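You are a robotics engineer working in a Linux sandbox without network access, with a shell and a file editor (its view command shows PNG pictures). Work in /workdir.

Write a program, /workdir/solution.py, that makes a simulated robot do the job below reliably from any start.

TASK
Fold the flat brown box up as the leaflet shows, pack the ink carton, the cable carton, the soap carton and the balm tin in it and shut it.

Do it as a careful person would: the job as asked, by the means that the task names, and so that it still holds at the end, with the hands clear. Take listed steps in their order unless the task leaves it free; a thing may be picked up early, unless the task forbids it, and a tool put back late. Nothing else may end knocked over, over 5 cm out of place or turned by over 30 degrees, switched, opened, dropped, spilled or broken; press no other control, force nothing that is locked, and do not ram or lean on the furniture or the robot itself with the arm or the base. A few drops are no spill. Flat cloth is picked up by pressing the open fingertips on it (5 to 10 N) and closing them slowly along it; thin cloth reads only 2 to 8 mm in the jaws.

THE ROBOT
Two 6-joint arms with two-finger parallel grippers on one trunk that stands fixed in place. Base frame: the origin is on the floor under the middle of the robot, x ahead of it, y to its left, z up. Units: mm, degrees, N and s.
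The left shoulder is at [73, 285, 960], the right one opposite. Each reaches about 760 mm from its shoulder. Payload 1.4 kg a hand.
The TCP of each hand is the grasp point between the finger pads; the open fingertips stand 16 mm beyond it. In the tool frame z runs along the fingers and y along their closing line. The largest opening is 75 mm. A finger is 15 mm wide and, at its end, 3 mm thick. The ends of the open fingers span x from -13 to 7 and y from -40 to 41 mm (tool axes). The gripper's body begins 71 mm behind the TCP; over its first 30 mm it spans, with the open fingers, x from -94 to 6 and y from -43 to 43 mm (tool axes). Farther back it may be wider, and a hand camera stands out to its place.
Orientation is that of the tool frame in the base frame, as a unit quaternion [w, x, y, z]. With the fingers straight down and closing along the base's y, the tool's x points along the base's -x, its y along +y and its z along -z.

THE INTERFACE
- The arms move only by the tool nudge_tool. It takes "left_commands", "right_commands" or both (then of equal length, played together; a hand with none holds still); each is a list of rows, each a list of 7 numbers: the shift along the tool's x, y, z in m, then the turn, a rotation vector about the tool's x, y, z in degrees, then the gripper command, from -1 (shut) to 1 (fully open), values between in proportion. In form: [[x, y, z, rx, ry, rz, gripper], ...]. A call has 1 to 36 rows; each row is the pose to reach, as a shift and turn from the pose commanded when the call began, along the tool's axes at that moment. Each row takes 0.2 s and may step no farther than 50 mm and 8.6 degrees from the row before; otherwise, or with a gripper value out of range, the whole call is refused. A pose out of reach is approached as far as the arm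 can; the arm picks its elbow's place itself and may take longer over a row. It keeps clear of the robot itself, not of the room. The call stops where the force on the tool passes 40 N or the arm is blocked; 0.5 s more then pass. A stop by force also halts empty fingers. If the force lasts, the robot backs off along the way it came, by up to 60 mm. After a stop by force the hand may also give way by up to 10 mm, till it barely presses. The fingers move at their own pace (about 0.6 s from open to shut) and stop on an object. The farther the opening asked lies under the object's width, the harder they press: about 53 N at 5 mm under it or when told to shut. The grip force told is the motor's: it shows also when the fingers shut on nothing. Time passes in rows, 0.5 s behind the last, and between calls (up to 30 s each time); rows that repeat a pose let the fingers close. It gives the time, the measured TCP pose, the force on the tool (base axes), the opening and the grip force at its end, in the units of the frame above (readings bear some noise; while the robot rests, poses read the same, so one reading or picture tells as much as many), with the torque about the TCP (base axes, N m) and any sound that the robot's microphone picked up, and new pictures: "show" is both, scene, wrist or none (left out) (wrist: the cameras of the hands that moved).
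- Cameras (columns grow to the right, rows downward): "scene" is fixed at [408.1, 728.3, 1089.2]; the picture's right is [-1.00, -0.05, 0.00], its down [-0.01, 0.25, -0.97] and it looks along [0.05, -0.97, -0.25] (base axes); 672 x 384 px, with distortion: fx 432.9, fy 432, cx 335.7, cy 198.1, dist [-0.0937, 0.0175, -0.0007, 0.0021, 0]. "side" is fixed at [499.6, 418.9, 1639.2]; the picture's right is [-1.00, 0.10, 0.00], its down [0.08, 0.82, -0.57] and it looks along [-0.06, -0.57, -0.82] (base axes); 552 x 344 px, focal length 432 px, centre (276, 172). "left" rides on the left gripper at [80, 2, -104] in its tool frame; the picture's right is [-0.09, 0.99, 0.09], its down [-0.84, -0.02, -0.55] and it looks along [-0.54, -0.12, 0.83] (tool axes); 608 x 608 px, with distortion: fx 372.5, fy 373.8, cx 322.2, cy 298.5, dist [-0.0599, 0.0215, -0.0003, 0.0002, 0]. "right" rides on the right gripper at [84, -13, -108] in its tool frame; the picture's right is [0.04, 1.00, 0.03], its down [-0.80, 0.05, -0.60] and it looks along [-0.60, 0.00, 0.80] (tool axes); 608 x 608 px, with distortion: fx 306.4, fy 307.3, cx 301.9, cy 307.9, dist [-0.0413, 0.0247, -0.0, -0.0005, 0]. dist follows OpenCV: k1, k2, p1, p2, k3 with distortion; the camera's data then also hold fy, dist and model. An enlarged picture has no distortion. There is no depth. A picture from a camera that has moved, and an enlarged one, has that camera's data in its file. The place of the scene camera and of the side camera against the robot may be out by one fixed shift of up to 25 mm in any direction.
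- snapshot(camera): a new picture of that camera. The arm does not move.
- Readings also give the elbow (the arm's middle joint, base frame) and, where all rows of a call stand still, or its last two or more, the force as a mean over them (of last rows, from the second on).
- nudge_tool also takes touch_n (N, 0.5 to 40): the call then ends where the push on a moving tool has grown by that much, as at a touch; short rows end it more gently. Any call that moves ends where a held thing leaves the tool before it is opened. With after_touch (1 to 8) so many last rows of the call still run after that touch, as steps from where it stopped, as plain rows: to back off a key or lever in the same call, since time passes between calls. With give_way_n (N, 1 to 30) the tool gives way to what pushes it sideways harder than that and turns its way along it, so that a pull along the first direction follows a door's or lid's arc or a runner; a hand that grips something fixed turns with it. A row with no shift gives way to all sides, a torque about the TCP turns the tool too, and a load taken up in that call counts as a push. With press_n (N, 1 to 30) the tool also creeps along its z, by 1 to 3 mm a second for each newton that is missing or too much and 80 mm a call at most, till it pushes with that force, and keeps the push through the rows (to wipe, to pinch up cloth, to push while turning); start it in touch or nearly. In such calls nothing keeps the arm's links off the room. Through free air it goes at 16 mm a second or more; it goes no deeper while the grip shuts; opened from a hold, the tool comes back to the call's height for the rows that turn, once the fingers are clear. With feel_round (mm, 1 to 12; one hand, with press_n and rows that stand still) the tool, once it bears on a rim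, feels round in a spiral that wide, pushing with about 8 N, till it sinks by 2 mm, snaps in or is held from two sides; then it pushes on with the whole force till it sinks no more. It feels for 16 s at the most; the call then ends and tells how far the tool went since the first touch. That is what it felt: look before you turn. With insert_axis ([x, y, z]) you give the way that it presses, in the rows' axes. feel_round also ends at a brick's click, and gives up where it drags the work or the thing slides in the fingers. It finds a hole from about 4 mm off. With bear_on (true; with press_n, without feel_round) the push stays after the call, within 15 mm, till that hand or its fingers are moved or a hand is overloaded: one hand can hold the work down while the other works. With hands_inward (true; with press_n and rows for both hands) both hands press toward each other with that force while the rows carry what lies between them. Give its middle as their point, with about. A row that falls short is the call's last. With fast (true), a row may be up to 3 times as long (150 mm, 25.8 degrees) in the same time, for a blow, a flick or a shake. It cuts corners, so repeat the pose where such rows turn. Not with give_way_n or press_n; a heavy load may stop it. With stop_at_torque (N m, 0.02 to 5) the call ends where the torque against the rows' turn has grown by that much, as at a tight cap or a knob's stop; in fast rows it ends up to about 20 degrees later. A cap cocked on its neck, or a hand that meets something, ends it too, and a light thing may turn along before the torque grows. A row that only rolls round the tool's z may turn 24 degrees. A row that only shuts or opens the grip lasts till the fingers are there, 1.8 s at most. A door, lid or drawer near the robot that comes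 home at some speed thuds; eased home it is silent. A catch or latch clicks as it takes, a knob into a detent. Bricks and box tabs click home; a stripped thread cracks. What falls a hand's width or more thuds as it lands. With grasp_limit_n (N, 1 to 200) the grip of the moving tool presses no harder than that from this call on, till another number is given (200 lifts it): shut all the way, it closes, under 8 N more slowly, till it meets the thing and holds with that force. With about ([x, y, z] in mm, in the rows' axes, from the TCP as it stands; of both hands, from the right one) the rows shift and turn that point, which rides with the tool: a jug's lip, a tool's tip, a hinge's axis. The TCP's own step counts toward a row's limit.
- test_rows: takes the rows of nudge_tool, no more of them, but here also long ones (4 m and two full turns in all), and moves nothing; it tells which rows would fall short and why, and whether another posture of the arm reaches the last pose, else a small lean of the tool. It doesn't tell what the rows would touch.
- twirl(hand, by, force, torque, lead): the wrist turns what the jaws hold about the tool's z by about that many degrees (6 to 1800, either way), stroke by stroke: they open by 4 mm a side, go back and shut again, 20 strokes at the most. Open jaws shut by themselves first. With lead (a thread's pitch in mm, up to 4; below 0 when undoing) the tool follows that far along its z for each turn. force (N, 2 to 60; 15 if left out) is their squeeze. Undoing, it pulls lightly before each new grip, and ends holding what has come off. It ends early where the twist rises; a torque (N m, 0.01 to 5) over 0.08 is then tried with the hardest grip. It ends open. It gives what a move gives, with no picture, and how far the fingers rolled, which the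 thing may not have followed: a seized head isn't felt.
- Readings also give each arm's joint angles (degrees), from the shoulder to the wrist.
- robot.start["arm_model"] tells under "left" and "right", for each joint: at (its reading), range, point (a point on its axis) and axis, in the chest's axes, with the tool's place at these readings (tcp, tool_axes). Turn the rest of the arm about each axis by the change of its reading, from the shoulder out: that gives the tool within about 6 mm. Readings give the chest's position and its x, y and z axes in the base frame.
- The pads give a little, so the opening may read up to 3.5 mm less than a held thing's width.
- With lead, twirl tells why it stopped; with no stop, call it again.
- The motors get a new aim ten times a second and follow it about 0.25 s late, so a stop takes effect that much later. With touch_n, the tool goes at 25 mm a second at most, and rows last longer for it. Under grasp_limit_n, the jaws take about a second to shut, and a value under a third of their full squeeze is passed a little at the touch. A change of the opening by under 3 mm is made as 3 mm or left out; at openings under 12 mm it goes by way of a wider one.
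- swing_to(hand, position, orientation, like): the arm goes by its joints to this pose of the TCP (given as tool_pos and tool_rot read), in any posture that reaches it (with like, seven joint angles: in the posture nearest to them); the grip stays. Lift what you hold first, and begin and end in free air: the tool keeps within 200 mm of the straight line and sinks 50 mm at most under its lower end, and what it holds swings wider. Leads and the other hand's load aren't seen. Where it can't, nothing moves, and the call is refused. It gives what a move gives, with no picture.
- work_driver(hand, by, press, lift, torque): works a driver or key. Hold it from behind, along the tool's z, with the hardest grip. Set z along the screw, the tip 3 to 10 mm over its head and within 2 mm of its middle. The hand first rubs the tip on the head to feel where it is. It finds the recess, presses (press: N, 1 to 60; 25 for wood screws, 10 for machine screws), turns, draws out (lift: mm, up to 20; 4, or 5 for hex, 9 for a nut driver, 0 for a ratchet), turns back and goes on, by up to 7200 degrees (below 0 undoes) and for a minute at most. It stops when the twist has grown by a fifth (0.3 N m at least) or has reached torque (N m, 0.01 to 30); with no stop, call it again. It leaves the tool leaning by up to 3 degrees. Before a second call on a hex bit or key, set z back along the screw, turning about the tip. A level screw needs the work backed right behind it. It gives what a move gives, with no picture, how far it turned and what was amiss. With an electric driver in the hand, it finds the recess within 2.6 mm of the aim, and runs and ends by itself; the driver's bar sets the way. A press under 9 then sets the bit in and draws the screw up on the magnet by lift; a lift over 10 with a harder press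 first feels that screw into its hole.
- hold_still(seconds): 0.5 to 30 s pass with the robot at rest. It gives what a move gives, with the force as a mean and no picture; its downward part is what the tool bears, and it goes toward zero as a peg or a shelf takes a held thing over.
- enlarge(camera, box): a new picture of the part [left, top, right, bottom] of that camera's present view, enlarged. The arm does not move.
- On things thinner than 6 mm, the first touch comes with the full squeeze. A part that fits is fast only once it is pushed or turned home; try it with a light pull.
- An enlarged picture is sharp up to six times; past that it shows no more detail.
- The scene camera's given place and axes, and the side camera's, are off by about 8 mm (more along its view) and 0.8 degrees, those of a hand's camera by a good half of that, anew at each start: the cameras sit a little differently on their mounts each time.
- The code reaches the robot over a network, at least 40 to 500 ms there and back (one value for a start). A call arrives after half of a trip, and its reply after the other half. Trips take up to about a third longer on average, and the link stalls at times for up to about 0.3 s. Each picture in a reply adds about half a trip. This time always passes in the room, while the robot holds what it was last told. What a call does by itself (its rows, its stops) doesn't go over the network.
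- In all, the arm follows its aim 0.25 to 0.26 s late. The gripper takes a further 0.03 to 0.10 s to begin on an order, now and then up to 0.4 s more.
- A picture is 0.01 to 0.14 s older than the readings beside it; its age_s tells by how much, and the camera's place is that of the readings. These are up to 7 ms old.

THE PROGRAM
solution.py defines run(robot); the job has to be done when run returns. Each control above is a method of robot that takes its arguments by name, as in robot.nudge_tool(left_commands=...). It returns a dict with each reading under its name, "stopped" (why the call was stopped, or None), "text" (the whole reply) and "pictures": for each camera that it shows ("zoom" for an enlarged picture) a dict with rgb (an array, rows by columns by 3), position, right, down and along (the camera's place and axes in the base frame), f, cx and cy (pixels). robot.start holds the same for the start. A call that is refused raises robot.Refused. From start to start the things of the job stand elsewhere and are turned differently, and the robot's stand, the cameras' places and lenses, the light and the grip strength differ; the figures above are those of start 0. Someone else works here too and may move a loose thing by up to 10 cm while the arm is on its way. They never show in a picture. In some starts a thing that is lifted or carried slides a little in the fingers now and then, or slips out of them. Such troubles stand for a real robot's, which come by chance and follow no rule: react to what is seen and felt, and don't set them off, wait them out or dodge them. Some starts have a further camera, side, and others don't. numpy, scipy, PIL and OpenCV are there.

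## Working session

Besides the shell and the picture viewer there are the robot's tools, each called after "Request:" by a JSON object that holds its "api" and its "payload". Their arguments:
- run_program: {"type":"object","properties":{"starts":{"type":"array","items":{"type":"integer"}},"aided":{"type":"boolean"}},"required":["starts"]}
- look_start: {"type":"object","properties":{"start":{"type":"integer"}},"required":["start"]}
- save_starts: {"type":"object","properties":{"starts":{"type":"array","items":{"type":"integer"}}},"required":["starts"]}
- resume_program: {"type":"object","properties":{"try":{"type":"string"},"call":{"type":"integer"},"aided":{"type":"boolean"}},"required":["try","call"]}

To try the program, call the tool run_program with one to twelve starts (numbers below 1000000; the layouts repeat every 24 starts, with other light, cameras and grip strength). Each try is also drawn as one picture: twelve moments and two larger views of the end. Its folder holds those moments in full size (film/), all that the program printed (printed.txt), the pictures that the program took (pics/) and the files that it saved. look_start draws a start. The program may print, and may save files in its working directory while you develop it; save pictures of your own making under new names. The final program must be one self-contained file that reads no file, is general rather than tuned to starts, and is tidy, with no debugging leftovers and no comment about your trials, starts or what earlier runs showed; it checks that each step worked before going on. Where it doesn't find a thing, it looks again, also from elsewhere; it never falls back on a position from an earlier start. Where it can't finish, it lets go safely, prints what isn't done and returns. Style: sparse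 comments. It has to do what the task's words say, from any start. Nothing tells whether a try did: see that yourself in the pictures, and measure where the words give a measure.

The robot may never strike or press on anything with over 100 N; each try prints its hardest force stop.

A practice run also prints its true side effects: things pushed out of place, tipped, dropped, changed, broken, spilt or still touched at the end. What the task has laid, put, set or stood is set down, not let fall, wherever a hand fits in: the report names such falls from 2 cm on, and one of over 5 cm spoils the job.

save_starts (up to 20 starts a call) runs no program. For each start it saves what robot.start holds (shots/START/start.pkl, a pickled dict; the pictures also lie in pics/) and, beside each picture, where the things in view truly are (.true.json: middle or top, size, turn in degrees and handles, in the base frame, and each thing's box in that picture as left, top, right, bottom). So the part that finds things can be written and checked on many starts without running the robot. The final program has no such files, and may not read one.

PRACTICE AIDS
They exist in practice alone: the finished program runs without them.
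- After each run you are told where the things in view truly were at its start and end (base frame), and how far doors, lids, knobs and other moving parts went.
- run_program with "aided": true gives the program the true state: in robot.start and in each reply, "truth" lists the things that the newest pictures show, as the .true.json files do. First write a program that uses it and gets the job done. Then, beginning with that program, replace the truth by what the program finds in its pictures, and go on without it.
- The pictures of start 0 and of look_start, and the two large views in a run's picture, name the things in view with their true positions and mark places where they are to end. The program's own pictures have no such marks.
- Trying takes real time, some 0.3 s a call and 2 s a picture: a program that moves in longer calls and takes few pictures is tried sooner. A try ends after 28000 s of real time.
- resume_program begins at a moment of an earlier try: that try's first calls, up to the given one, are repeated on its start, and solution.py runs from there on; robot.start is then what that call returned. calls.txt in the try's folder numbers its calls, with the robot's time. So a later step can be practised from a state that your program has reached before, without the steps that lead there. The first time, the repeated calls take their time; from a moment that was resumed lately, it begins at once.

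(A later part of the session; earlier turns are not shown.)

```bash
cd /workdir && wc -l src/*.py && tail -30 solution.py
```

```text
   64 src/a_math.py
  258 src/b_arm.py
   75 src/base0.py
  328 src/c_see.py
  145 src/c_table.py
    1 src/cal.py
  316 src/d_fold.py
   85 src/dbg.py
   49 src/dbg0.py
   21 src/e1.py
   16 src/e2.py
   30 src/e3.py
   31 src/e4.py
   18 src/e5.py
   20 src/e6.py
   24 src/e7.py
    7 src/e8.py
   21 src/e9.py
   38 src/kin0.py
 1547 total
    if st:
        for a,d in zip(b.arms,st['arms']): vars(a).update(thaw(d,b))
        vars(j).update(thaw(st['job'],b))
    def wrapped(name):
        fn=getattr(j,name)
        def w(*a,**k):
            r=fn(*a,**k); SPY.mark(name+'('+','.join(str(getattr(x,'name',x))[:12] for x in a if isinstance(x,(int,float,str)) or hasattr(x,'name'))+')'+(f'={r}' if isinstance(r,(bool,np.bool_)) else '')); return r
        setattr(j,name,w)
    for name in marked: wrapped(name)
    try: go(j,b,*b.arms)
    except Exception: log('## EXC',traceback.format_exc().strip().split('\n')[-1],[(f.name,f.lineno) for f in traceback.extract_tb(sys.exc_info()[2])][1:]); builtins.print('exception')
    SPY.mark('end')
def boxerr(j):
    t=SPY.T.get('flat brown box')
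    if t:
        e=np.r_[j.box.p-[*t['centre'][:2],t['foot_top_z'][0]],wrap(j.box.state[5]-t['yaw'])]
        if not hasattr(j,'e0'): j.e0=e
        log('## box',ii(j.box.state[[0,1,2,5]]),'err',e-j.e0,'sup %.2f'%getattr(j.box,'support',0),' '.join(f'{v}{j.box[n]:.0f}' for n,v in MINE.items() if abs(j.box[n])>1.5))
def cheat(j):
    t=SPY.T['flat brown box']; j.box.state[[0,1,5]]=np.r_[t['centre'][:2],t['yaw']]+j.e0[[0,1,3]]
def cheat2(j):
    cheat(j); inv={v:n for n,v in SHORT.items()}
    for n,v in MINE.items():
        if inv[v] in SPY.T: j.box[n]=SPY.T[inv[v]]['now']
def go(j,b,l,r):
    j.leave_flap(r); j.lower_lid(l); j.shut(r)
    j.move({r:r.goal.but(15*Z,push=(0,0,0))},40)
    j.hop({r:j.aside(r),l:j.aside(l)},160); SPY.hold_still(seconds=3); j.look_from([(330, 190, 870, -40, -30, 40)])
def run(robot): debug(robot,go,['lower_lid','fold_wing','fold_flap','shut'])
STATE= b'eJzdfXc8V+0fN7Iiq8iWMiIlJJJxHXsle4SGPbJXRjYlZCcU2SKJZEWub5KRsncpe6+0KOoRx30/z93d7ft7Xvc/v9/5w4nen/fn8znnXO/rfZ3vcfjh33C4iLOxecdxhePaxSmnhuMbOdk6x52N4/r5I3w7I1uzuHB8GzNzl/Wds5WpWZzSj/UtnMje3NzZzMU5LnyvnautgwfveRN7JzNeW1cbFysjJycjj7jwXeedzEzs7ZxdnFxNXOJi48IJNpBx4UR2ppuQ2DhlnOA4aVzjuKtxGnFcyrjKhMFxlrvCCUxdPBzMfobgmZ+Iuxay+b87wnHF4k6fPr1RwMYXZRyXOONr0ny53tTyRO96QRv3lQ62O5Xwm/uMXfL7XkAxlso1wU+O0XSQHoo5/AOAdNJ9PIo4mLj1sHB8YyNnszhLUkvyn0VYUm6VsGP9G7pr0nSMt8mEI9s4MDGv2wad9cgwK5wTs5c+jYONYAJbe1c7l7+JJtyM5mNvDWO60UaJkJnR1fgVdAI6J+nRKXIGTEkwL/ntmC7opa9+jka2HrDxXJPpVUrdZF0/zkam/0DqRV0gP+T5COwLnlEvZ+mCSYk/t0ZgvrGNw1cvf25vwLGNbQQt1dnGyOTiP7Ai75adZ9qfwnKWn7QFAOev20bWTIij9hNRBDdZLYys7Jz/4fBRbWzvQQ6lJYl/9iJYJFrF9cUsbNaE6/ibemj+3zNuSf+353vX/fGwd/VMyK2Td+nUIhGkyUvNYhDPAJG5lXmY8oUIUviDkpiBXhDpdrzHrzamjp5vC3sjm/WLGLE3tl7fqdmvn/2Ny97hN13Ir3chMCyln1HuicjEzIg+ydRBig1TGz7lhyKbXWj8XaTyjisbsQoyjenOtY3+oJL4To7B2gI4o/4R88A+AT4iaWnuG+oCYrZDydy4STDZoaPYk2IeMhzRkPpMtb5n87j16lNC1WfSUJe7I12bx3uHhdF6nTvDCZ1NjGyMnNbHhqW8NPHWGYq7sp49HN/B1dnyH5r55cRuRa8ncL0aF77TxN7W1sjO1OzvrsEtEkoj865DbZ5IneLUY0MPA0TANuXzzU+bR+R3R2P9elBY0Q2uxKiVQBFhJeKrbxbAmPm0GcOhLPhqT8rEsfpOYMk2tSO1JQSOSd81SZaeh2KneSV5OOchQd/SM6mEMkhbcTk5807nxtG4sq4hTutDxcrO4h8q3RgETZ7IRo+pBsjGIOn+50p/njehm6l17WmFMH6iYXZ8YgH0Vlm3ELVnQufnyrQ2EV2gXKEFb6InCnbblNdzs87Dvcy9TR/J52FmcQcu2aFieAMnibXApgut1PKsPLJ7c4CGE5jbO5n8TnN+lryJo0Q2B/IuZHMgE21cwK7rF6slQTiBk5WF5bryECnjWhL/flAPh+iP7cipgN+oTpaw9NQDdeaQheL8AZCm0CnHsrIGnr7/8vy8+yLI1RkpbcGp2xiWlsy/H86E8+d91ds4EFhf/FFJjwzB2+ui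HP5pfKNJS/bf15H71K5ojIcGOVifu0e+/QUw3CmplrfGjMnkMck8WPAK2HLp1FaY98K8NRYLO2ebTT6ebSUQohIIUAmEglbdT7tO9QKVIyzNuNKdAAnkEr2DF7zJJ/B7PpyQchqvrESIo8VvGrdwD/51bGzmywQ4tzGfyE4WbvKJ/P44Rd0ev/hpdhGwbGzzIPTK8kj32Nzm8UX+vo71M8936EIyhewFKURcYn9Yqp0kYmn1ejzZRwO5oONz/QP9KWRUfq5PoE8DsUoikP64T3HjirBUtjxlqfLzslD9h/Eah6lvj/RE8OnXDDMfsGHoX/sHE1SEbY4CnX8aB06oXqH6BZVRPbuD6pXOpn6Bh6iefUT1iu0sswA/h7vYlp5tZDpref4XwbI0+f/WKsuLvw8N5pXloZDyRB6zabNYCB/EUH46WjinGr6tQhmTmk7ebQuCRko2YQmrC3AnA6/X55RboNdHRCK9dA52DKaUtU/FghU2sjewogfMvInvbYM9sM7SdqG18Qa8x2aVTlsytzXuPX5f4cbw1vLcHN7FApiNUe/zzxX+PCN+rmJFJAuB0Jns3NeiTwuwwTjZS/hoLnDFZV5UWpqDg01e4p6UtwCnyP4kZ59uMLTPaVdAeDe8zDhes7ctC4Z+vlj8dHru/1Imts2janl12zOB2dztxmyOuH0bxbqahe+wtjfemEd3GNu7x1meCt8htb73Xnd7zi5GLn8ndtSbxKkLuzTP7jruilBfO+6E0yS8ObeyX0X+esqNO8Hz/QM6mwVc0Nk8anu0NkUyXw/Fy6F7dnR/ZlPvzXX++D7DQZykJ1Bn8+d1WsgW31//f6NBEe2NBp3Xp0VCp3WvZ/rTE6+74vUGiTV/KvDPuWfDIrtZmV362Te+zs9/bByJdQv902j83G34lvVj/Zuh/1OCvt/x6kmvawb37Qwn/Mm4kePnUqrf8ushlaaUGn7iWshRwRZRk/W6uDP2HuoTqkP9l7n9uhH4m6OLt8lKudFlgetmNxWum46F0MTMzsXp707KVtjGwZV23jwofM6bYfimVs5/Z3YJNoO4jtUW8dplFMFkP86aKzk3wRFppplhoUPQSECb71Cu9B+iuknmbGb0d2RbCnpzNZnSLlQLma+xVDuqzYl4klelZjqdw2w3fHcnkefnUJTB9gUlo0/i07D62DX+ib3DkPPyWc2ApgVAptMoR1VRBSnKnY0Lo5wAt7fIqrBAEVQ/yRWe8mkIZtQdVvlsOg3QwfEbSf1Z4Qk1yYs2+20R+bpHh1jDnJE7mtKFuBNR20jqzxrDu/yqyiyfgV6yMY9dX2eA4Ndo59wrA+B6lqPQXp8FoE8k0vcjoQ4eScN5sDJ1BVDZGg5NG5SBCDL54t1Lb8DK9dRWDpNZuKWC/1BkwMGyPl5/R4wMzctnO+3UEDuSc1apNu5YFHmWWGayHFmAD2rOJ8U3NYCASyEpCbFlIFww7Wi+dRPgHqJIS4icARKMtlINPgOgJNR+ScsqCBjyM53p2PMWTDteTdgnsVlkOK5n3Kbyn4nQ1nxIfxVBraq5zT9eBDSOq4NZtZ4Iy1nhcrx6cWSWt/Ok8TvtTSdPYmLvZuRkZWT3t16KUJlwoxEpVlwcHJ2Mz3tCZCBYSZxgJSFsgJY+Oa7vZdphWmPDEYXH+ZDlhmLAmng0fNv2tfMaQyxYRXH7InVy3qT3A2e6kFvZbsNgmkvlqELeUyBD4GDntD8IjGZR+o/LJEMrlM8RxanvCzG69WoGpFYILlZ41YHbRDPdIf4ZYFRAd2mtJAfeQ/POo3y5KM75SoK/eP8jwGJkcF6zOAF+L1tuLXTzg5RofQRo3mCU7xCKE0qU6qx6lAq0PZ3HjNS9/uhjBK1vK+9XlM8AxTnZJ0WQqfpvrsYIL5ltesp/PpavOyINFki+/Lo+/M3m3JF8lqB0AEgUf78HqT9sGydjDScL8nvBYevjS6Zuk/C7cWTSouvSb+P2VOUWeDSXgFqvuDi70D5IVka49KKkE4Ywfj2W8ogM+Ss+bXFRBXA8AzLs5VVSGdVQinenD3NiF1y4rNvTSPoDvE6jnObx3vNH3Gv+PdKkZo8g5WMBNs/SHEDqo3RZwqYKvLnWKOBE0A2CfTAJHtqTQHQkn+lKPS2yNShPWePibtxRsd6xvl//Fh/9lnB9b020/kUZ959nhLwuqyDmO8WQolnRKY+UC3E3aGsvU9JDwk14KD6szwgH+JK+pQevzwjz5z/v8WzdGGnWFD+T/VbXNzpScNucPKXdNoq13vuPIZsuBZ0KLjhthjD/bcjWRPBYcRcez9UrMKbJVwF6nwWbE8AxdC/9x6ncoGL/W6otBTiPnAxChrSRoRxefGkuXMzXcfoxdeLz204DwiknRItv1IN21Zfyc8+m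oIw1qdgVkmGo0WuZWOC8ADB1x0lV5GoBGRnxsJpmOXBQbtQ9zxMKbIkGrGOVhuG7tvgUTUlspgHZK94KpDdtEd3GsP4Q6ISZorYdOHY4GguFVQmyxNT21MPZwjRXI7I5MEBMExVB2gviM0hfcDsugIzFieUHzc9BAjgan6tRDGgPSqZQXHcC+5ZOnxa40guY8edzRiPmsJkGqPS5JVvnHZHsTGXrUAtdJPyx/t7MQU8siuSq33OP9f4CpFa5f8lfpAa6Enn0k7eYgwE8AqHBLAzEI5ztbTw8B7ojvx7E+dALZN5UNZSW3ofpXDM8k/d6Qfbxy9853TeLtFb+ea435gE3TnmTvXToPGCt+o/XgPvdVgz5gCdixSinbqoqgVwbpq5ue7M5C1jr/G3o/6NYJllXX3AOl4GbTONMd0IgmD9aLTqeVw8zdi2QHdK8CpIeFcq9Mk6AEaHdiWwVwfAGitPPujW8R7oFKKWwO2PEuyDdPZ0bI1wJwD4uM2qlNgvSOIePZ3PHwDmUbwtnUC2vsxQwCA56hgbGvomFir17dWYoi4FlfjApbUYSyEXz7kP5jqI4xtQfGNuv4eD0e9Z91csmIHopTTcvVAdGo/VZo3llUD4DFLfww5E3UD8K+I7s50EsXEEQ2gcZWp8BmjcY5fNCcQePvj2Xl31p4xq3Prv9ceRPu7fr8TPsld+8dvwEG0EP1NhpY5N75NO2cQmi47HXwrqARWLz9fdWI0Dp2qHXzfd+P2MUBO7/xA4eQkzZvWJJgjqYNpYtbL8jA5R9Gn188xjNL8ofNtiQ11VRAU5wS5/jC6kHvnazP1bY++EsqfKJpKYJOHFU6qFg+d4/4o4t+rpc78oDYnHdNdo5D4ElAY/o16QyeP8YI4me7zNAWBxQ/spsCPbevPvOQpXuP1B+LJYD4ntKo4sIiRC20pPR/M9FEToj/lvGFzWR29zHA8mjNBBmh8azD1x0kL17zpauxhMhWIj/360FthH/v1sHbCP+/8kqYBvxBxctn45FayGjZ6RJeSM5kaUll+y76tuvAYhO25bKTpTCywp2TOJi07AOh6H9Dt0wPPbmW3Lv+hqg69Qq3qnWKojjKfc5ovIS6B9jYOwILIL9cdopGV+GIO3ct4xwE2zEv1rCwnuc1QU58VXC/TpwQsTnlYoUzbBZAxBmtmcb5EOAdChI+vVPgp3BqaWSz0ZAR/LqXZ/IBbCkXOMRxPQcPsnIf+/bFAikWBoY5HGqwDsTIbkqlxHweJhq5yL3FDbiHy5r1ohj6YiZSWOYq/c6jdFPdCONMXTGosjYS5EUK4YLsPvIx85DN56DwbRHq6daHgPcuRbO77KNINzi5FfJ4klAvNJ7VEJ3BBx9zpz/IOMGcOzQenYieQS46gXjvJSd+qv4d8ldL/Klwk781YrWNLhXPBGyC7y3JfQlkL1FZnyT/diLf/Ok78iPpkxwdvlzqXpgJpQaee0vLVcKE9QVl6NXL0AKZRuSeNwoKMtZ2C5HGwSMUVz9Vf8AlubHIOumRaEGVSPA6NBpRU+si6WZiQ97Zzo4jyf7oePUdSiN8qWiOC1NxtR50begVcIXj9QiAp6/O33Y9045KJypcx9qTIXFaN5xlC8XxYnyqXema0eAlguLCpdpPeBbqn6cllVZQInWF7WVF+UbRHGHB+QfCby7CTTuBw2EMPj90YcBWl8Rmnfn7k0+TRTXxhxaVXTMA2vxP8jqwaArv4K1+NebCl/DeVMDRvLGTFNjtp80EH+vnAPqL4C7RWwdlH0LLSNMK+PTfm/7B8isqwsasoDrFaJbUyeeQHoDoaHPzRDckJu3wu+j/kX81U1c1L6tT5qBtvy+aUcbIXm3FoUg+TDUBt9C3qSMg5i9Tq/Eev6cNJBOInI/ilLozcyrHXO5COzwKGMaSH8KjMhP43/anwUMWTq/irSMgdqnnyeSXf8T8d/O9j+/bys194IAcXv/Us7uoyhSVEXMhTHRRIIPlzN9jdVA5JjbeeYCdJDa0d6LcvqE2Cj/Rkf/Tba/q3zC+ciS9tbZwEiYimX14W9v+2Mv3jRztK0HQrt+TPVWT8Gbn474HKIehq9XfKyrXBbASTYlr8CjtSDxEN2Nzp3loLPRaVdxWRgoUmiJztcYhnn3GR+Ii2Kj/NnPApnaVV2Q/XO171SCHTE5jmPWtxOxUX4fMc5K5r46OLZz3tnw3DTgc/lWDgWHQI5PaBm1+wIwI5nf1Wr6HFgWnlC/iPcQlB0MkbPQTIUp1ya9ZjWGAEl3jFr18DQ2yh/95GLQu1An5CgtPkMLoyTmfM443cxONyyK/BK+4GpUuACnTvGs4Vo9haxGfZV4IskwOpldSSAbA68+9ecteDQNxk8VctTvHwKSIvS7S2hyoYWZsdppmiGg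Hkd7i33HzF+Vn837+uf9WCo/HW75fWZaL+Skqnzi4SsSSHhndrbpEPbKjwcfJJnRl4FXnLMlmIEqcI7nO45kWBOcJ5rKD1b2gKN843THH6fDjo9G+dJP42ELiguqTb55TuElkGhWW44/0QsN1FZTPo0aQobRWenJ6UJoeEkuL5k+HZqifOIozuNJwN386UlAcNdkRGE4C5wWE1Op9KoBpuonfHE0HwJa4s284SjfLhRHQcDzMdchFnB80Iy9kHIFHCXqYb1H7QSm0fq28m7x7Udxhd06xPN77gALgfisBaIIsNXHGbQ+YzQvD8pnhuLuVlqThZ0Kxlr5bR9UKJj0Ym/7RaLtSOQju6DIjl52p+Dtbf973v1SkLgHOJxhkDNyGAVNDy6cOWXx/rdxJRa6EYR5gbCCiS5V+/JTyCFX3i98vBk+o7qS+ZL5V+WveTlrw09bCeIlO7ppx16BL1zivkXyw7B9acHSy2EGPnSf0X3B9KftPxyvorv7cAVIpgrqJ0l7ArzPUscM3nwBn50j646XWF+uO3u97M2ZgdzNh5Y/Sf7Ltv/uLV7ZD3sEkEtGVISu02IIJe588N45HUTmvhm98Jw8csg/GJeKUAv5fNiDnPWawv+k7V/VXjjreEsLqYiJi3zKxoF8Iep8cUJ5e9vPbBKkwOFRCg/f1VoiF52G5N56XuZMw/Bu8DXD1lcL4PvM+aRv6lUwxbYw2VbBA4QTWuVeVi+Cx4Cbx8VvQ9BJTE+83ggb8dePzPdPsnNBFFO5T9sOnUGMY9JkOLMisNBVHAoOc6GAHijeUaBkzDIGmIQwhAHL6xf9/nNvPpPNgW+OHAK+u/uB3+Da+TWkAmi97hxO6lm3KyXOa/MCo4D6oqYv3pcJbMRf4Sb/SUEyFUyc7GTSs52GmGT95mOJ9HZYFNnntEfJKmoORh7aobuC1wWP2nR19vM1Qnbje3aAsBdenij4UJM1Bi7589xhkhsFZUuHXa0PF8OeN7E9uHRjwInVQ3zy/cRfxV/ymdKbfYewE//duLivruN4IXZvoi+Ft4shHwnuB1GNYi/+kdcCUnwGfEGLPrNq3ANuwMhVpnilxQI+lBAhvvXxBDwcUnjPVpsFEnUTttrTCIN2FBeiVCVur3IVZGR7VKcRB8FK8+hRPeEAiBf/pMHsvRY0D22rSWcTAcwoXzqKoydw1/v2PROcjCJySv0YAYzjcM17Ut2BP1txQE+ZJChG81ahfFu4SwJRyRR8oSDdjFsrQlASpJ7o42oe4YYArQ8XzbvFl4zivr9wi/KrtAcJuM80acMPw51oH5ZofUFo3gyULwbFjRv4a+yq18Fa/FUaDgtTG3/FWvy1G0/Ep2WfglGWTSTyktvHTWV/WmgLvgZ2uvbNfzyVBQjqulbd5H6/zLBmVjKX3usAcOP9xtuyIZAlPczbEtsIc/pCTXWu/nrPZ3/s4G0uNk2gkH2HToM5Bgx2Ng2+pCuDLXC1rWbmLmw+dAiZyaf7I26aLJpbxtcD5n83SKzAcYes7yVT5WevQJOyZDuRFxkg73yEtDdTPtjnGa35aIj+X7T9uTwLNJQcAgij5rMnJcHiyDTXfq+8BzoIokreRimhgISldBIPUGshx2nlo9PCsFL+jY7+m2z/exfijLAubcRXAGfImvE7lBS7/diAcHvbLzrjHtV5oR6k+dxYeVIzBa2PB7o9W1/cFT0YzWV3XQBrDz6IpR6oBUjaq9oKonKAV1Z6OHB/GHjRxul079QwpBEtcaEA2Ci/pKLghKi8K8JG8k2vwlcXw3L5i8wYUSQWopqCcLxcvtAFbJc49vO8HQeX2cUj7PJGwLkY1tszwXNA/KL/h2yzXphVfbxksfI+3BdWW1B6rwEEK4W9C3s2DK6FIPH1h7G64YMbFNUgoa63LppPPHftv4CR0KeRMSW1x6JId2DaubhjDhrRR90XBr0g83ii6/6CejCqoqynqtEPnIZt3AX0xwHLji82jFXD4CA9zpH8B2VgOthNcsxmBNgF9r0IkPzlhs9JnfLTBhzYKX+eBvm4Gc268seu0nwPkEBOf80n4WvFXvk77PQeWd68AahOHrqZ910TZMpcOXsD/yZMbvCZrvzgCPAJsnklKUygVIyt80VCCcCC4iIihshDatzBm1TrLKaUi1BA1tN6hlEHBtF+2HXXUhJWxTBLVIaJwjsoXzuKex4pQd05AAHRN9eGZ7L+0GZXy81LGbfA23T96+w19jARzXsc5cNDcUF98lQR7gEg5WLqtHsuPxwwFGfKtucHO9D6rqB57VC+JhRHSHa68EyOH3j8QD6uMk8aHkf7eIrW14rmfY3y3UdxlqJDur3n9bBWfiWpnnqWGexv+BAz2iYKFbjCFTefO/RO2yt/DE8qaWtpCeiVSFHp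jAgFhLPdPnP4v19muFy8YbXfugCqL4u66dnHgxL6AUf1wHKQqjzdUJz4p33f2p6fg+OV56KBKL/r0LFiV3Cy9pW41nAnjLt5JLyLPRMWiPe8NnOg/SNOVV+/j73KARZU7n3hReIH8IRSHVeTckDMK9U9pHWZ0PmyirDyYAkYDltp7u79T5QfC9v/0gM3x+cTG+bOER54u5IPETHRe+R54AKiwJWtqO0piQQ22rGZkMoiLwoTWeU5Zf4nbf+y7W4z+2gtRKO59IarLicyobo7vdNse9t/5+SbowYPS+GDxaedZpLTcKYoYbli9zCMpRS9Y79u+7McW3RWvKugkkZnO0O/K2Dim3rkJVQECzzp4imWhiBZZOocvyU24p/wLFrz1i1bRGroy2fValvE9EhIW1scNrYf38uoP7hiBGoytaS0Px8GR5jxhWZaB4GuqGf34PEhUCzg692SOgVCnsS1Zva2wvmT6dZclsNQV7xAgq67GuCdvQHLR7AS/1VWszBLT11MQKTj47NiWhi6zC/lea9dsSiyl161UWPfMByNZ05HRoehSKIyTZvFMPxMuXN5V9Uk1PcUH46YHQGhwSynhFUgsOp1lNmn0g4qNVL9bzsOAh/BYZPKoV/E//7dAgqNfdiJv9LYS2G+RU/kzbn1tV+EBGJ5Q46qpgd78b/Y0SJL/S0K6M0kuCk6REIj6pvWyOJN2M3Ol3Re1gVSDMyuUXSYQ9Gy24c4mtSBDoorIB4nSg2/Cziy2rwjVO6CBc9cWXsqX2Bma+x7x9ITcNK5PArAqMHzKN8WjiYmLkuo+iFYDOsMMUuPALxMmv1MhgEgRuYO/3ivDexA827xzaM4xbM3ErMHPcH0m7TXDG/0QGcYo5o7mwIkQeszRvPyoHzjKK7ZTM4zZZ8l8NAJ6azr1YAI2sdRtL4kNG8/yncZxeHwT52PuWGOtfgnnK/gvbcbe9s/Jqtr03+mEAzZ2Ha/pdp+0kiu6NSsDigFlrRDUruM62Aig8o5Wb/l38Z19Z3RYdxRCITXJHgTp0rgLB/F3OcbDfD5ydTi5Md/ivjWxr6inkSGnwaictQuXip7BFkpJl7bBlfBRRmxvusmLbDZwV8nSpT+j7iEyVt8Z71C4D1VrgUnQ0cQFerHov8kE9x36Rg2l4XgzaSQROijVqDiG3vTW+jftP1Gtrc9MxzZMareoU7mZXyI6+cXzIs8FxCxy36+shclkTXm9h63WRnkAL5FeyY+Vsq/0dF/k+0/fKKcMXlYGzn2Xtu31w8X89rqoZ7O/PbK/8BFZ7ozuR5wj+LF1FVPwakvozbLFMNQcLbZQM1pAQgctybYc7oWmL9PeZ6iUw6qlHbU5YyEAmNFsqI61WFouWhOkyeGjfIrfOOTMuR0QPaHE7RJ7bLFmH7ZSzmjiI3tFzy8RnOUexQYlU7NzZQNg5VBjffXdAeBOJUrhwbeIPi+b1FfYF00dY4lsmu86ADHRrm82XBHQPbMKsUa8QNgrq5IrnUPK+X3w6QsvDuwvnpaLhrYE3Meg8w6ROjcvYRFkVljPQvGem8hi05Q+J6+UeBxjwfB+zAMHjHh5L7NnQYdveGYy7FDoPF5UGsvVSHg/35dkvJYO0zVcqjRqx4E+e8K7S0f/aL8sq4PaqdYsVP+/QfZugLeeyL1eSpZiQziSJosvWrQIPbKLzB8MCBw9QZgY30dWG4XB3ij693VLW5DtQP2+3VLnYBIGt4eEQoHeP4WFRPvjAVkR3Hf8gRj81vzwCs/t8yDn/JhqUpvzVSoP7DhNST4Ee0POxinh3l8neEW30sUN6VNVJGg8gioLuEN9VhfhRc83dmJAkOAUm/8btVv7kAVzfsQ5TuF4vg/SquPPnECu9hSb/Qq6MD4lg9PDD/IQXG0Pjs0rxnKR4vijrxbbOiPtwcib/yFcvvPARO0jx60PjU0byrKdxLFRdPNkq4EWWGt/DNI9MizCextP3Wlp9qXwUdwTI2h8urS7xV8axMPZ/18NqcC0PelOtkefAHOq+sy4lj8Po7xyNsnC5fuw3O1ZU/B0GPIyi3griJSAwxuVfezB/1542ZrCxPJ9Bo+mgNeOXb7RiGPAWPXwtPC+RrI7rDgPvzmBZjLoTVUHvwzTjTGK2CFKx3o3yK0C76cBxzPhLk3FRRCqfpnUvdqy4DlZYpkFbo+yDXVT3aE+V+2/T6S53BfSADE9UlEC20VLbLv420Wo3NnkLnuYzs+CmsgmaYOUYseOoj7Z/9uvkIyzP+i7adenBVa8dFCgvKMP+xV5ERoDGZ0GC5sL/77bwxwx2WVws+f+TPjRKdhNL3aa0uGYaj9iuCQ0csFEE/AxG9YUgXhLZZHimXe4AV1c2V2RREcJjfLvLk8BFOdcRrSjLH6qNf1/nR2pTUi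GeZ2/YmADdLPdajEtRqbj3pDifP3OeqNAUGRufIi1yFgwW2gxy42COikl2dxwifA0uk7egyvhyGOZsDahF4XHHtY3Xtl4glwqFGtu0o1Anz0eb9/tMFK/K/aCe6zCJXCpGjrqbpWSSENvJyNFG5e2HwevW+kZi1+HDr5KtxU0B4HNoMHVrhXqoFQ0yrD3gcjQMnhy7X9KYPASroufPDbMHhz7kXUO7du8DL+9ZxL9DtAUc4oQOj+i/h3833komTHTvyjjrm9v0vkhZxyrnktHyOOLNvSRmQNYy/+r05y3DA8kgGCJl4JK9rEQzsaomRF9zwoRsuD4yEXDikqX17fe/sKpHmSMoL3yBgEojiTNxIJLiJZQGq/21UHogIwvu/2gnV4JODl1DDTk4wAP24m72JZM/qDbwt3TSnVOvFoDeBvoBFdGrsFFKPVW++s3AbkNcYeswqeEKB5J1G+Yyhu+OO9Gq0z8eCwlDjvNf9gsCsZHy/NShRs1beVVwHlO4Liesx2v77qeg0UkryeF842hrRoH7gJm/VRoHlpUL4tHPHUblyPcTusxb+qwHCKxAh78ec7xirNo1wKFA/fstVV2j7OY0ItKs++DsjoxrWnRzTCwlwyvZWpz7+Nm3rGxtf7GAM+zeAlS6TVQOG3DdxL06+g8z3Js7Eefz6jv7WxXKVZJk9/BHKq5AtajmDgstyUy13KZqgXxJHkQLYEL0vfpRXL+fNe0dAKr0rqSjws4x95yLsYBYj3fGF1lC0EyhxnslXBC/h5TzV+YWIfuGYssfD0xb/5kI8F4cr6+koCuU4la8T1ZS8SSy40aWF2Bvl06fbYKxENRKC3bLbiog4ikJ6U+eAzOTbKv9HRf5Ptb+jfwXCxXRuh05noCRj5DptL3MT0CLa/22/gIJhyqaAe3O4LdpV6PgWZO9wSWgiGob2mrLSb4wLQ/JjknOBSC8Tv8lt/4ioHioEOKR1T4UB90vvpiMww/CHfV7Qkg43y5wFGFQYLa+SEiETt6BEbTLjIZaqKT9go/6x2spBD9Tj077FV0WgcBs2F9/Eam3qBaOBRDjK/cVAkyJdF5DYC5tTFezrjegD1yqf6p6OxcPIoqcZp+iFAIIq52E4yg43yq13QF5A5J47siFUpacE7g0w6O7oEuHhjUWR98CUH16sTkM+iVOzZvTFIw/CEJ9s0CdrIsotgbgxDKR0HVpwrI8DroEaWEhgCnaxqfYSG3dBmOjJmTK0fmCp9X5V5P/1X5bfEofroiqXtf0HCN6/+zROxlrroKZ0njjDnOusf6MZe+Y8n2ijcXXsESJc9+UWkaoC/5TfWOqMX8HjA17AmpiwQlnJCdPRcELy+v6jEDv8iIEdxlEIPXVI63gLJygDxR/tHYSTjTm/e0EqwZkfUImYWAy6Tktn70GQDP5QPoDijF9NN5MmLoFEi0TpjbwOkrS3qh/oV0KuzdOblu3wouJUX5WtAcde0r1XXvcsBlAW4BK+Io8C7lAkQ2RoAotD6vqF5qVE+MhQn8pbmEBwvAC+ocoecn14Hc2gf19H6bqJ5P6B8HShOx41b7vXHSKyVXzjcUuMH5fb2fWv7evBy7vLBHihtem6EcPH3D+v8ofw/qsUPELaC6iOhrKRNE8Dlnc4ZvI7F38b1uF+ZeeD8FB6PtYwxHa2H7cx1alXhQ0Bk90jXU9NflZ9TDBLrUTaB4lQMxb7V54BLZKFRvbATlHsGuhQEdUNcX1PB2dt//jZYK2Flj5ZZDljqizTrtW+CD+cpzN3TC0HLDkdSrfD7MGykSTGJexoSJwndmOun+Xdtv37DwepLz9SQHqabvi9MhDAZO1gn+clNkSj1hzJ74zmQTsr7LqG3LyDXOU+NQx6d/0nbvyMEJ0UpXQuZF1kSuunHiYQ68vbc1dve9p8j87U79aUUMotMfDdApuGTB7tCvu8ehuw9w/0iTQuAV8FpbvB5FRTcW/qSJNANhCk+9ntjWQTT11SqVZaG4Lv8xbeCWN3tp07EXJW0tEEEkLHv7PTWiNZryvQwB2zEv6SAJNJysBFIBGUm+7XMwnbTa9nX7/eCD8S6j6+vTcHAhmA4974Hcrq89jXNfAMlRFu90/yHQNW123TXfV9CH7Nv0iTtWNl+mkkcailjPiTNoi1t9Lk8hovgjPHnFA8sityHTw+09aeBbPS7EirCWiB887B5nuMQwOOZ+hzT0gkAm9XnK+fn4CvP2WVbjlcwvryVPrJ6AIRoSkr0nOkB/lKG0bJtv9j+RYZMdeuD2Im/fracsdtnTySMsmkV76U4EldLqxLxBHvxBxxnMpiKi4HZwiUNZCUWhsRVVg+0FEPVUgOCMIdIGPPELD4ywQfmvD5hddzxNLRBcd8jRtMYNZLAt1JarlOOWSDQSKKu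6JwLAA5xA1V9l0FT3aG17z2mMArlW0Vxw8ZuwlFKz0DfHs+woKEEUCuoJeh6JAFUtA6kCmTpQx007xZfL4pTaN2Js3AleH3y0eNmyLUBWgYJ4R4fVEARWp8imvclykeH4t6ozhkli1wGUIY44uKSFjRE+2hH65tH80qifHUoTuJY211k2Rpr8Q8dlqFxEcRe/GvyZcH8xYfAV3Q0pfLF9rZftRmSarq3gCqRNm3SYzVQfe/U04SG39t+mePMmIPpz0A28YW8jIYMyHIn48yPmWYYraIrSRjy60e9Ocuyo3m9mWCSoiyy70QxRPbaTQ7ytkDhxEPLPHSv4YzGF6ajI39+SiAr4bimuxIBAvspuNsMM8DBvPvTe0ujQPdbYR5bqSbYoNomd7q9DWTpiqg+//Rv2v6q8yscScVqSKUgrfUxaiEMHd8qmzCeKbK+OPF99poDEXig6mecdAHhDaQ6feoEVsq/0dF/k+3vEwo9XdiqjZDsU27MJ8bBMO8RZCLYtb3tv1aavOeYTT0gYRx4q1w9BaUcyETDaIZhV56y9aTLApgRK9Ia4q8FtDOUO1mIy4ErRWsFUU8YkHB71wc0h2HcXYr+mZPYKH8R49kD3QN2SMyCD/V7DhvMQTz55AptbJT/dLiiihpNC2wb4JbJvjIHxevZcQt5OsBE7yGPo16z8PGh040/rLtAko+F/1JzBxgbBElWRb1Q79DDj9aBDZDb4zvd1SGs3uxwusrUZaeKCWbIDZl86nsSI8bpfHJnKDbKX2mYfz+IcxakdKQES9S2wTeRa363S3phJf7j29qNPVAyrOTgk11zsJ5j99SHwQb4wVlsKuNrO+xmCE+b2tcJGosU9NJez/5V+YVTHfKcsHy8k1eL00XhoyfyLBZ2IV3iSELJN+VzM9gr/4PRUUXPA4+AUK7d7d0PcoBb0slnKybF8Puzt2XyT8KBjHliQ/ari1DW4aukRYsRkEZxonXnPnlfLgYL8LL/vuUS+Pj5TabnHkEg4UvgvF1AMEz0OWXJJuIHvVC+ORRH+qqZMSv+KdDsEKEPV4+HX/RUNF8MRoIw5r32mEfOYGftZt5ylG8L9+Q4tZs7vR/Y9T3tnFm8IXQRsp4qNVADjmh96Whe0jObfDwo7nhF7AeBU05gPy6VPXmDKfhiv9lHPlpfDZpXE+XjRnFBiuMm/cFuWCv/s5IQPwcu7JWf8uSa786IWhgTTyukf3b7uJC7TMHu918CQY0fNIM9reC0x7Rhh9bvH/KJSC6p1qOugSVfVxagUTFUv6Is1OP+EpgguGYcbr9+zquIs3rwQKoGOEl/ojIvoAoUl5u+LaB/DhPwvYCTUyPwHs46VZ77591+gx9TMuU02TDqFOi+YFgBWsnHC2xYsiH3WkmknVUbVE69IbvaPQjNffGSOen/5Wf7SR4cbwu5cAy5Gr9ffh+7DJJwNoqCyFcDSUB2SsXv1EKiGc0vveHTQJYuE+oKCuv/T9p+48r9Y4bRWsi9SLn9hyU5EPXsx8fbsbD9T6RtRK/dKIUP6hpYdotNQ3ofoycPGYYhMXXqI51XC6B7j7V6wcUquOi0t6BTyh0w3TtPnqxTBLWqS/oFvw7B9I4K3QKs7vbzW8yWShL4IX4DDyTguC1C/OKS4srD61joqsmjR7XXb08CYbbW57GPe2HzB/vRLKVBeC/UIfqc8ygc/+QTudPzLUzEK1ts0xyBgu+dJr86BMAanfZTPPJTYKILdMjeGcFG/O94XLpfe1oDkal55XyJRxIz+MXoaFGQExZFPvfaHa8ROAYYVZa4/AonQPAXv84cXk+oWzHSJZY4AJaniPdxOvZDsz0O2e0MU8Dpke1RM99h0P16H3358iDMfdU2x9k78lfxb0j9lnIaS9vf6rra7rhu+zvjv1IFNIgjHypT3t99i734H5CgqZ6RjwD3MQfttf20wFq5lXcRkx04niqrEixICcIfalcTtZiCWHFTk8D3iiAfxfkua4kSFscC6nyhReWdN0FE8aR373NPUPit+prYPU94buFGH76CMfiG8m3hRD9wE0SOZ4Lbam/4zpv4gwtP7H1i6ALhGXb94ROELuACmjcW5UtFcSoznNWuda6gL1/qlIPiRUjlfKT2ZOEZEIHWV4DmPYvydaO4EsVE6ZtkV8E9g4pwP8QBhqF9GKD16aB5KVC+fBR358Uyi5IX9ra/plCEMecA9g/59EvTO8wLukG8PW7HVL5tb/tPDXiWFrJFwq+GvgY1O8qhcojA8Qa138ft3luphKMgCV5b5Rj7VZZD7i+pOTxKEBYQadRfZ/j1o17CxeRkobYM+AVhnWHtKgYGyWL83rZVwHnOAjfUfARMJhy9d3jtz98JeMWbdU2nOxqurPXOfJ2MhtV0Uk1WFfdgB7kd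fT1ZKywQV9k3d3YczMY3EvId/zcf8rHl5MqAXscQJNmTOphDBilM1fr6+ooGoo9v2Ne4oolM9Ljj6AtqIApqPRc7ebFS/o2O/pts/y626VsHxrWR4CGJWfH4bzBXl301lGx728+Jw9Gsy1kP2k3lyg9hpqDicNInc9phONQ8oK3lvgDmOISvHup+Bt6fncHH4JWDDlc266OrIaAlPrHrrM4wzGhjOlp/Ahvlx+ujOVPz3hcxXbh4f0nNAfNY4/5OqxRslN9/bZDkNsMEvEM7Jcn4tB3aCoVy55CNwiT+/mdd5WMwja5j7ofdWyDq8E7m5cQQyDjCUsrO8RS0dM5rPQydBl4Cxy5f0R/CRvlHJb+b9X8wxTj003ca6bBh7qgcqV9QdsGiyJ4M+grqvFEQsuTexUYzCV1i3Vln/DBgrumMusTZd7CelIGgu7cNssWPsWjbToMPFK8+e1YNw1EHtpPLNCMwfEeg7peoob8qf8CTiZAsbuyU/7HtdePxdeV/MBUWb90njuxildfnH8Be+XHP1q8NWLWDpePVhSs0HfAceVlDfX4buDN0//SjsVxoHNLzXnz93HMOxhVV1kaAjyhOv606SIu8D/BmzH82Ve+GirqN1lbahcDOvTqDaNoFvOq3RDoN/eF5lO8IijNze8i7+rUTfBVwandruwdN95w8bNDmB2UFGJMNaCxBGppXAeVbQXHMn3KKB7rCgKYOQTJiZQEPGKuzzwU6QCm0vmY0bzjKdwLFvb8yxvQ4JR34u3tYHJ1OBipoHytofdNo3mMoXwCKO1P02eC98h3sX+Zwa/Kj7dD272Lb2tQRJuF7L4dB5ExcraP1x23jLAj12M2aeiB57FowjfcguO6typ/U//sbPl2M7RzWFS/BmH6b3M6eDthx1YW6YL4JNDLtDlCJ+dX26xMff/a46QmMMc4+Tf66EAb3jtx9+Gx9yW9wSU/B6DVwa4fN9smUf8QpZa2SZhGkQUkoqySwkgmi+IqSIqAJSJ/7Wqlo3ArG4kw6p7jwMas2nO++O1D/u7b/YNpHccYlYUSP7Sq+myWCHB1xWnIV0Ea8Z4CNkowGgjh26aSraSGP7W1zejpp/ydtf2u+i/P9q1rIG6uieHJ2TiRKYmR+0XB72191WJWMaaEUYiZFjTJPTMPj6XurVJiHYXMRj/bnpgWwnL6XX7SyCgbtOA2dzrqCFf3dVZ36RZDsPmuN9uoQnL7WrhN3ARvxz/zxpa+4xAk56esR/RDfGiHnSM5MdcPmCc/XwfhcIlIjgE2rHGbvmgAkqQzcoVTdgDnYNanTZQrIcZqqn6QdhO+671DvSe+CeG99hAyXiuDkAe3Vydi3IOSOS70uAVb3fG7d2ufbLCiHybEUTdFrPoUYGqWITXJg82x/m5Wn9+usSViWS9VJqzoKoti+Tu1dfAAvj2gWkzEPAQS/bzZcbhxU28q0hWa/BdA6qXr2ZDf4EPqMmsWjC4B7eXokBL/c88n8Ph+khKX453I5D5DOeSJVVSc9aJ3EkZd43RyMk9iL/6F2ifG7O0LAua/KR8426IOBslGBujgF2NOnS9XPqQX4HebBXU0XwKHLb8uCowLPojiCbktDoq/RYCVbPuKxUAwoqMets/D2BvdfXvb/URoASu6StzHN68IRlG8Ld4Sz9jl1STZ4McaY9rzHH0TRFHYQOPiAGPZ6HJ39Z/7Iu8XXhOKaZPVPjh4JBbfJLoh3gKugSuCanOi4PtyqLx/NG4PybeGUPohCY8cbgK6t607Jc2fIhfbxCK0vFs1bifJt4aS4l+4eWMP+CU/rgoxjBySwt/3VNz9mRKh5Q3zmjxL7SbaPMyu7mHLloQ0g5TDnNlt7CF13sgYy8f3e9qe92sdbOxUNlz1umFnDcuhP3EqLsa6CFy4LMxOZ/vorvTey50hGrz2Ai1o5zclFpXD68NkWgbF7kPGD0pce3RV4tMQvToXpz/dA5FHt+hRocQmQMEs/TtrvAY5cMwjhbggELxfSLlyXfAjo9ILCdMvHgIv8aEGc6L9p+6vkFnO4e4WR9qvDn45cQBANMBypfkwbOc19ClbIaSCz7WInRWW0EPIK/kUbDN3/pO0/dJ6x+vScNiKQg8sCQlbhR9z6tb0ftld+xQIK+TCdepC7ehDneN0UdCo5mM67axhOVFJJGLouAG5mYab3rLWgxgwjQfauDNwdqWlkoggHP1451bUpDkP8uoUvN7F6gSf1y7W8FeiECF1foSDKtMKkCd9YNCXE5m6/y9f7oeYpI1CqmdvaW3gS6LgyjmuRvgKLbAc17LMngUNAqNQ7xUEwE8AVSBDbC/KrHD69NK0Dq+NqPYhkPxDjYE9jzsRK+WMshNj1rRSRW+37Ap4bn0HO5B6RJrHD5tn+R6rxrKXX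p6BqPqmKeuAwjEdmkxRFnoOxN6yZWpZvIa+axg3alkkwwpDhEZHZDz5ZN+jyZfVAua8jJHSirUCmVSvF+dYvyp+82m2/gOXjneb4GuZfZjwRIooJs+h0ceTJ1BTU+Q8e8skMTSSb3RMOXPSVRy8kK0DS3fY7FeL94cjXfDn31HUbbhh3knJJG9gr6xnHu5+HFigu6Mu+VEx/PejJ/jzWzd8C8yQrcnUGskEfIkDC5h0LeqfuBZ1IjgRbfN0orhYn5spzg3eglSGsJVGnHGqZCLLTh5dAA/Nq6Vu6EXAUzbvFt4UjFyb6gn/lFviy5qwiyHQN3HohV5hGegpEo/W9RvNqonzLKI7lep7kg75McP9B5VCotxdwRvvoQetTRfNeRvnSUNzbGwlHXjb7Ya38xNOjIXKHsVd+q2JP/y9y5uBO/YKeRdb2b/IhkzphG25+G1R8qGvYc2MQECl5KjDF//4dbnxP9nX2nU+B5HnvGMOW62F2K28/z+1BcOzW1QM6Pr++yUeb9myh2RVr+CW1XRSn9T7gckpXIHzaBxTMSu4wNXbBEYWLrXdYqP6Ie/Q5mSb34B3wuOFJrYnaM5iRPQOUdt4CdLMn/I9pvgI4587oRd8ehufbcuNrkT9e3WxmFI5nxvc378HGD8byTxOx4lQdO+XK3wn8DhTJkV+YAjiWDGuP1Xsh+lcMNke8K+//AQp97mo='
```

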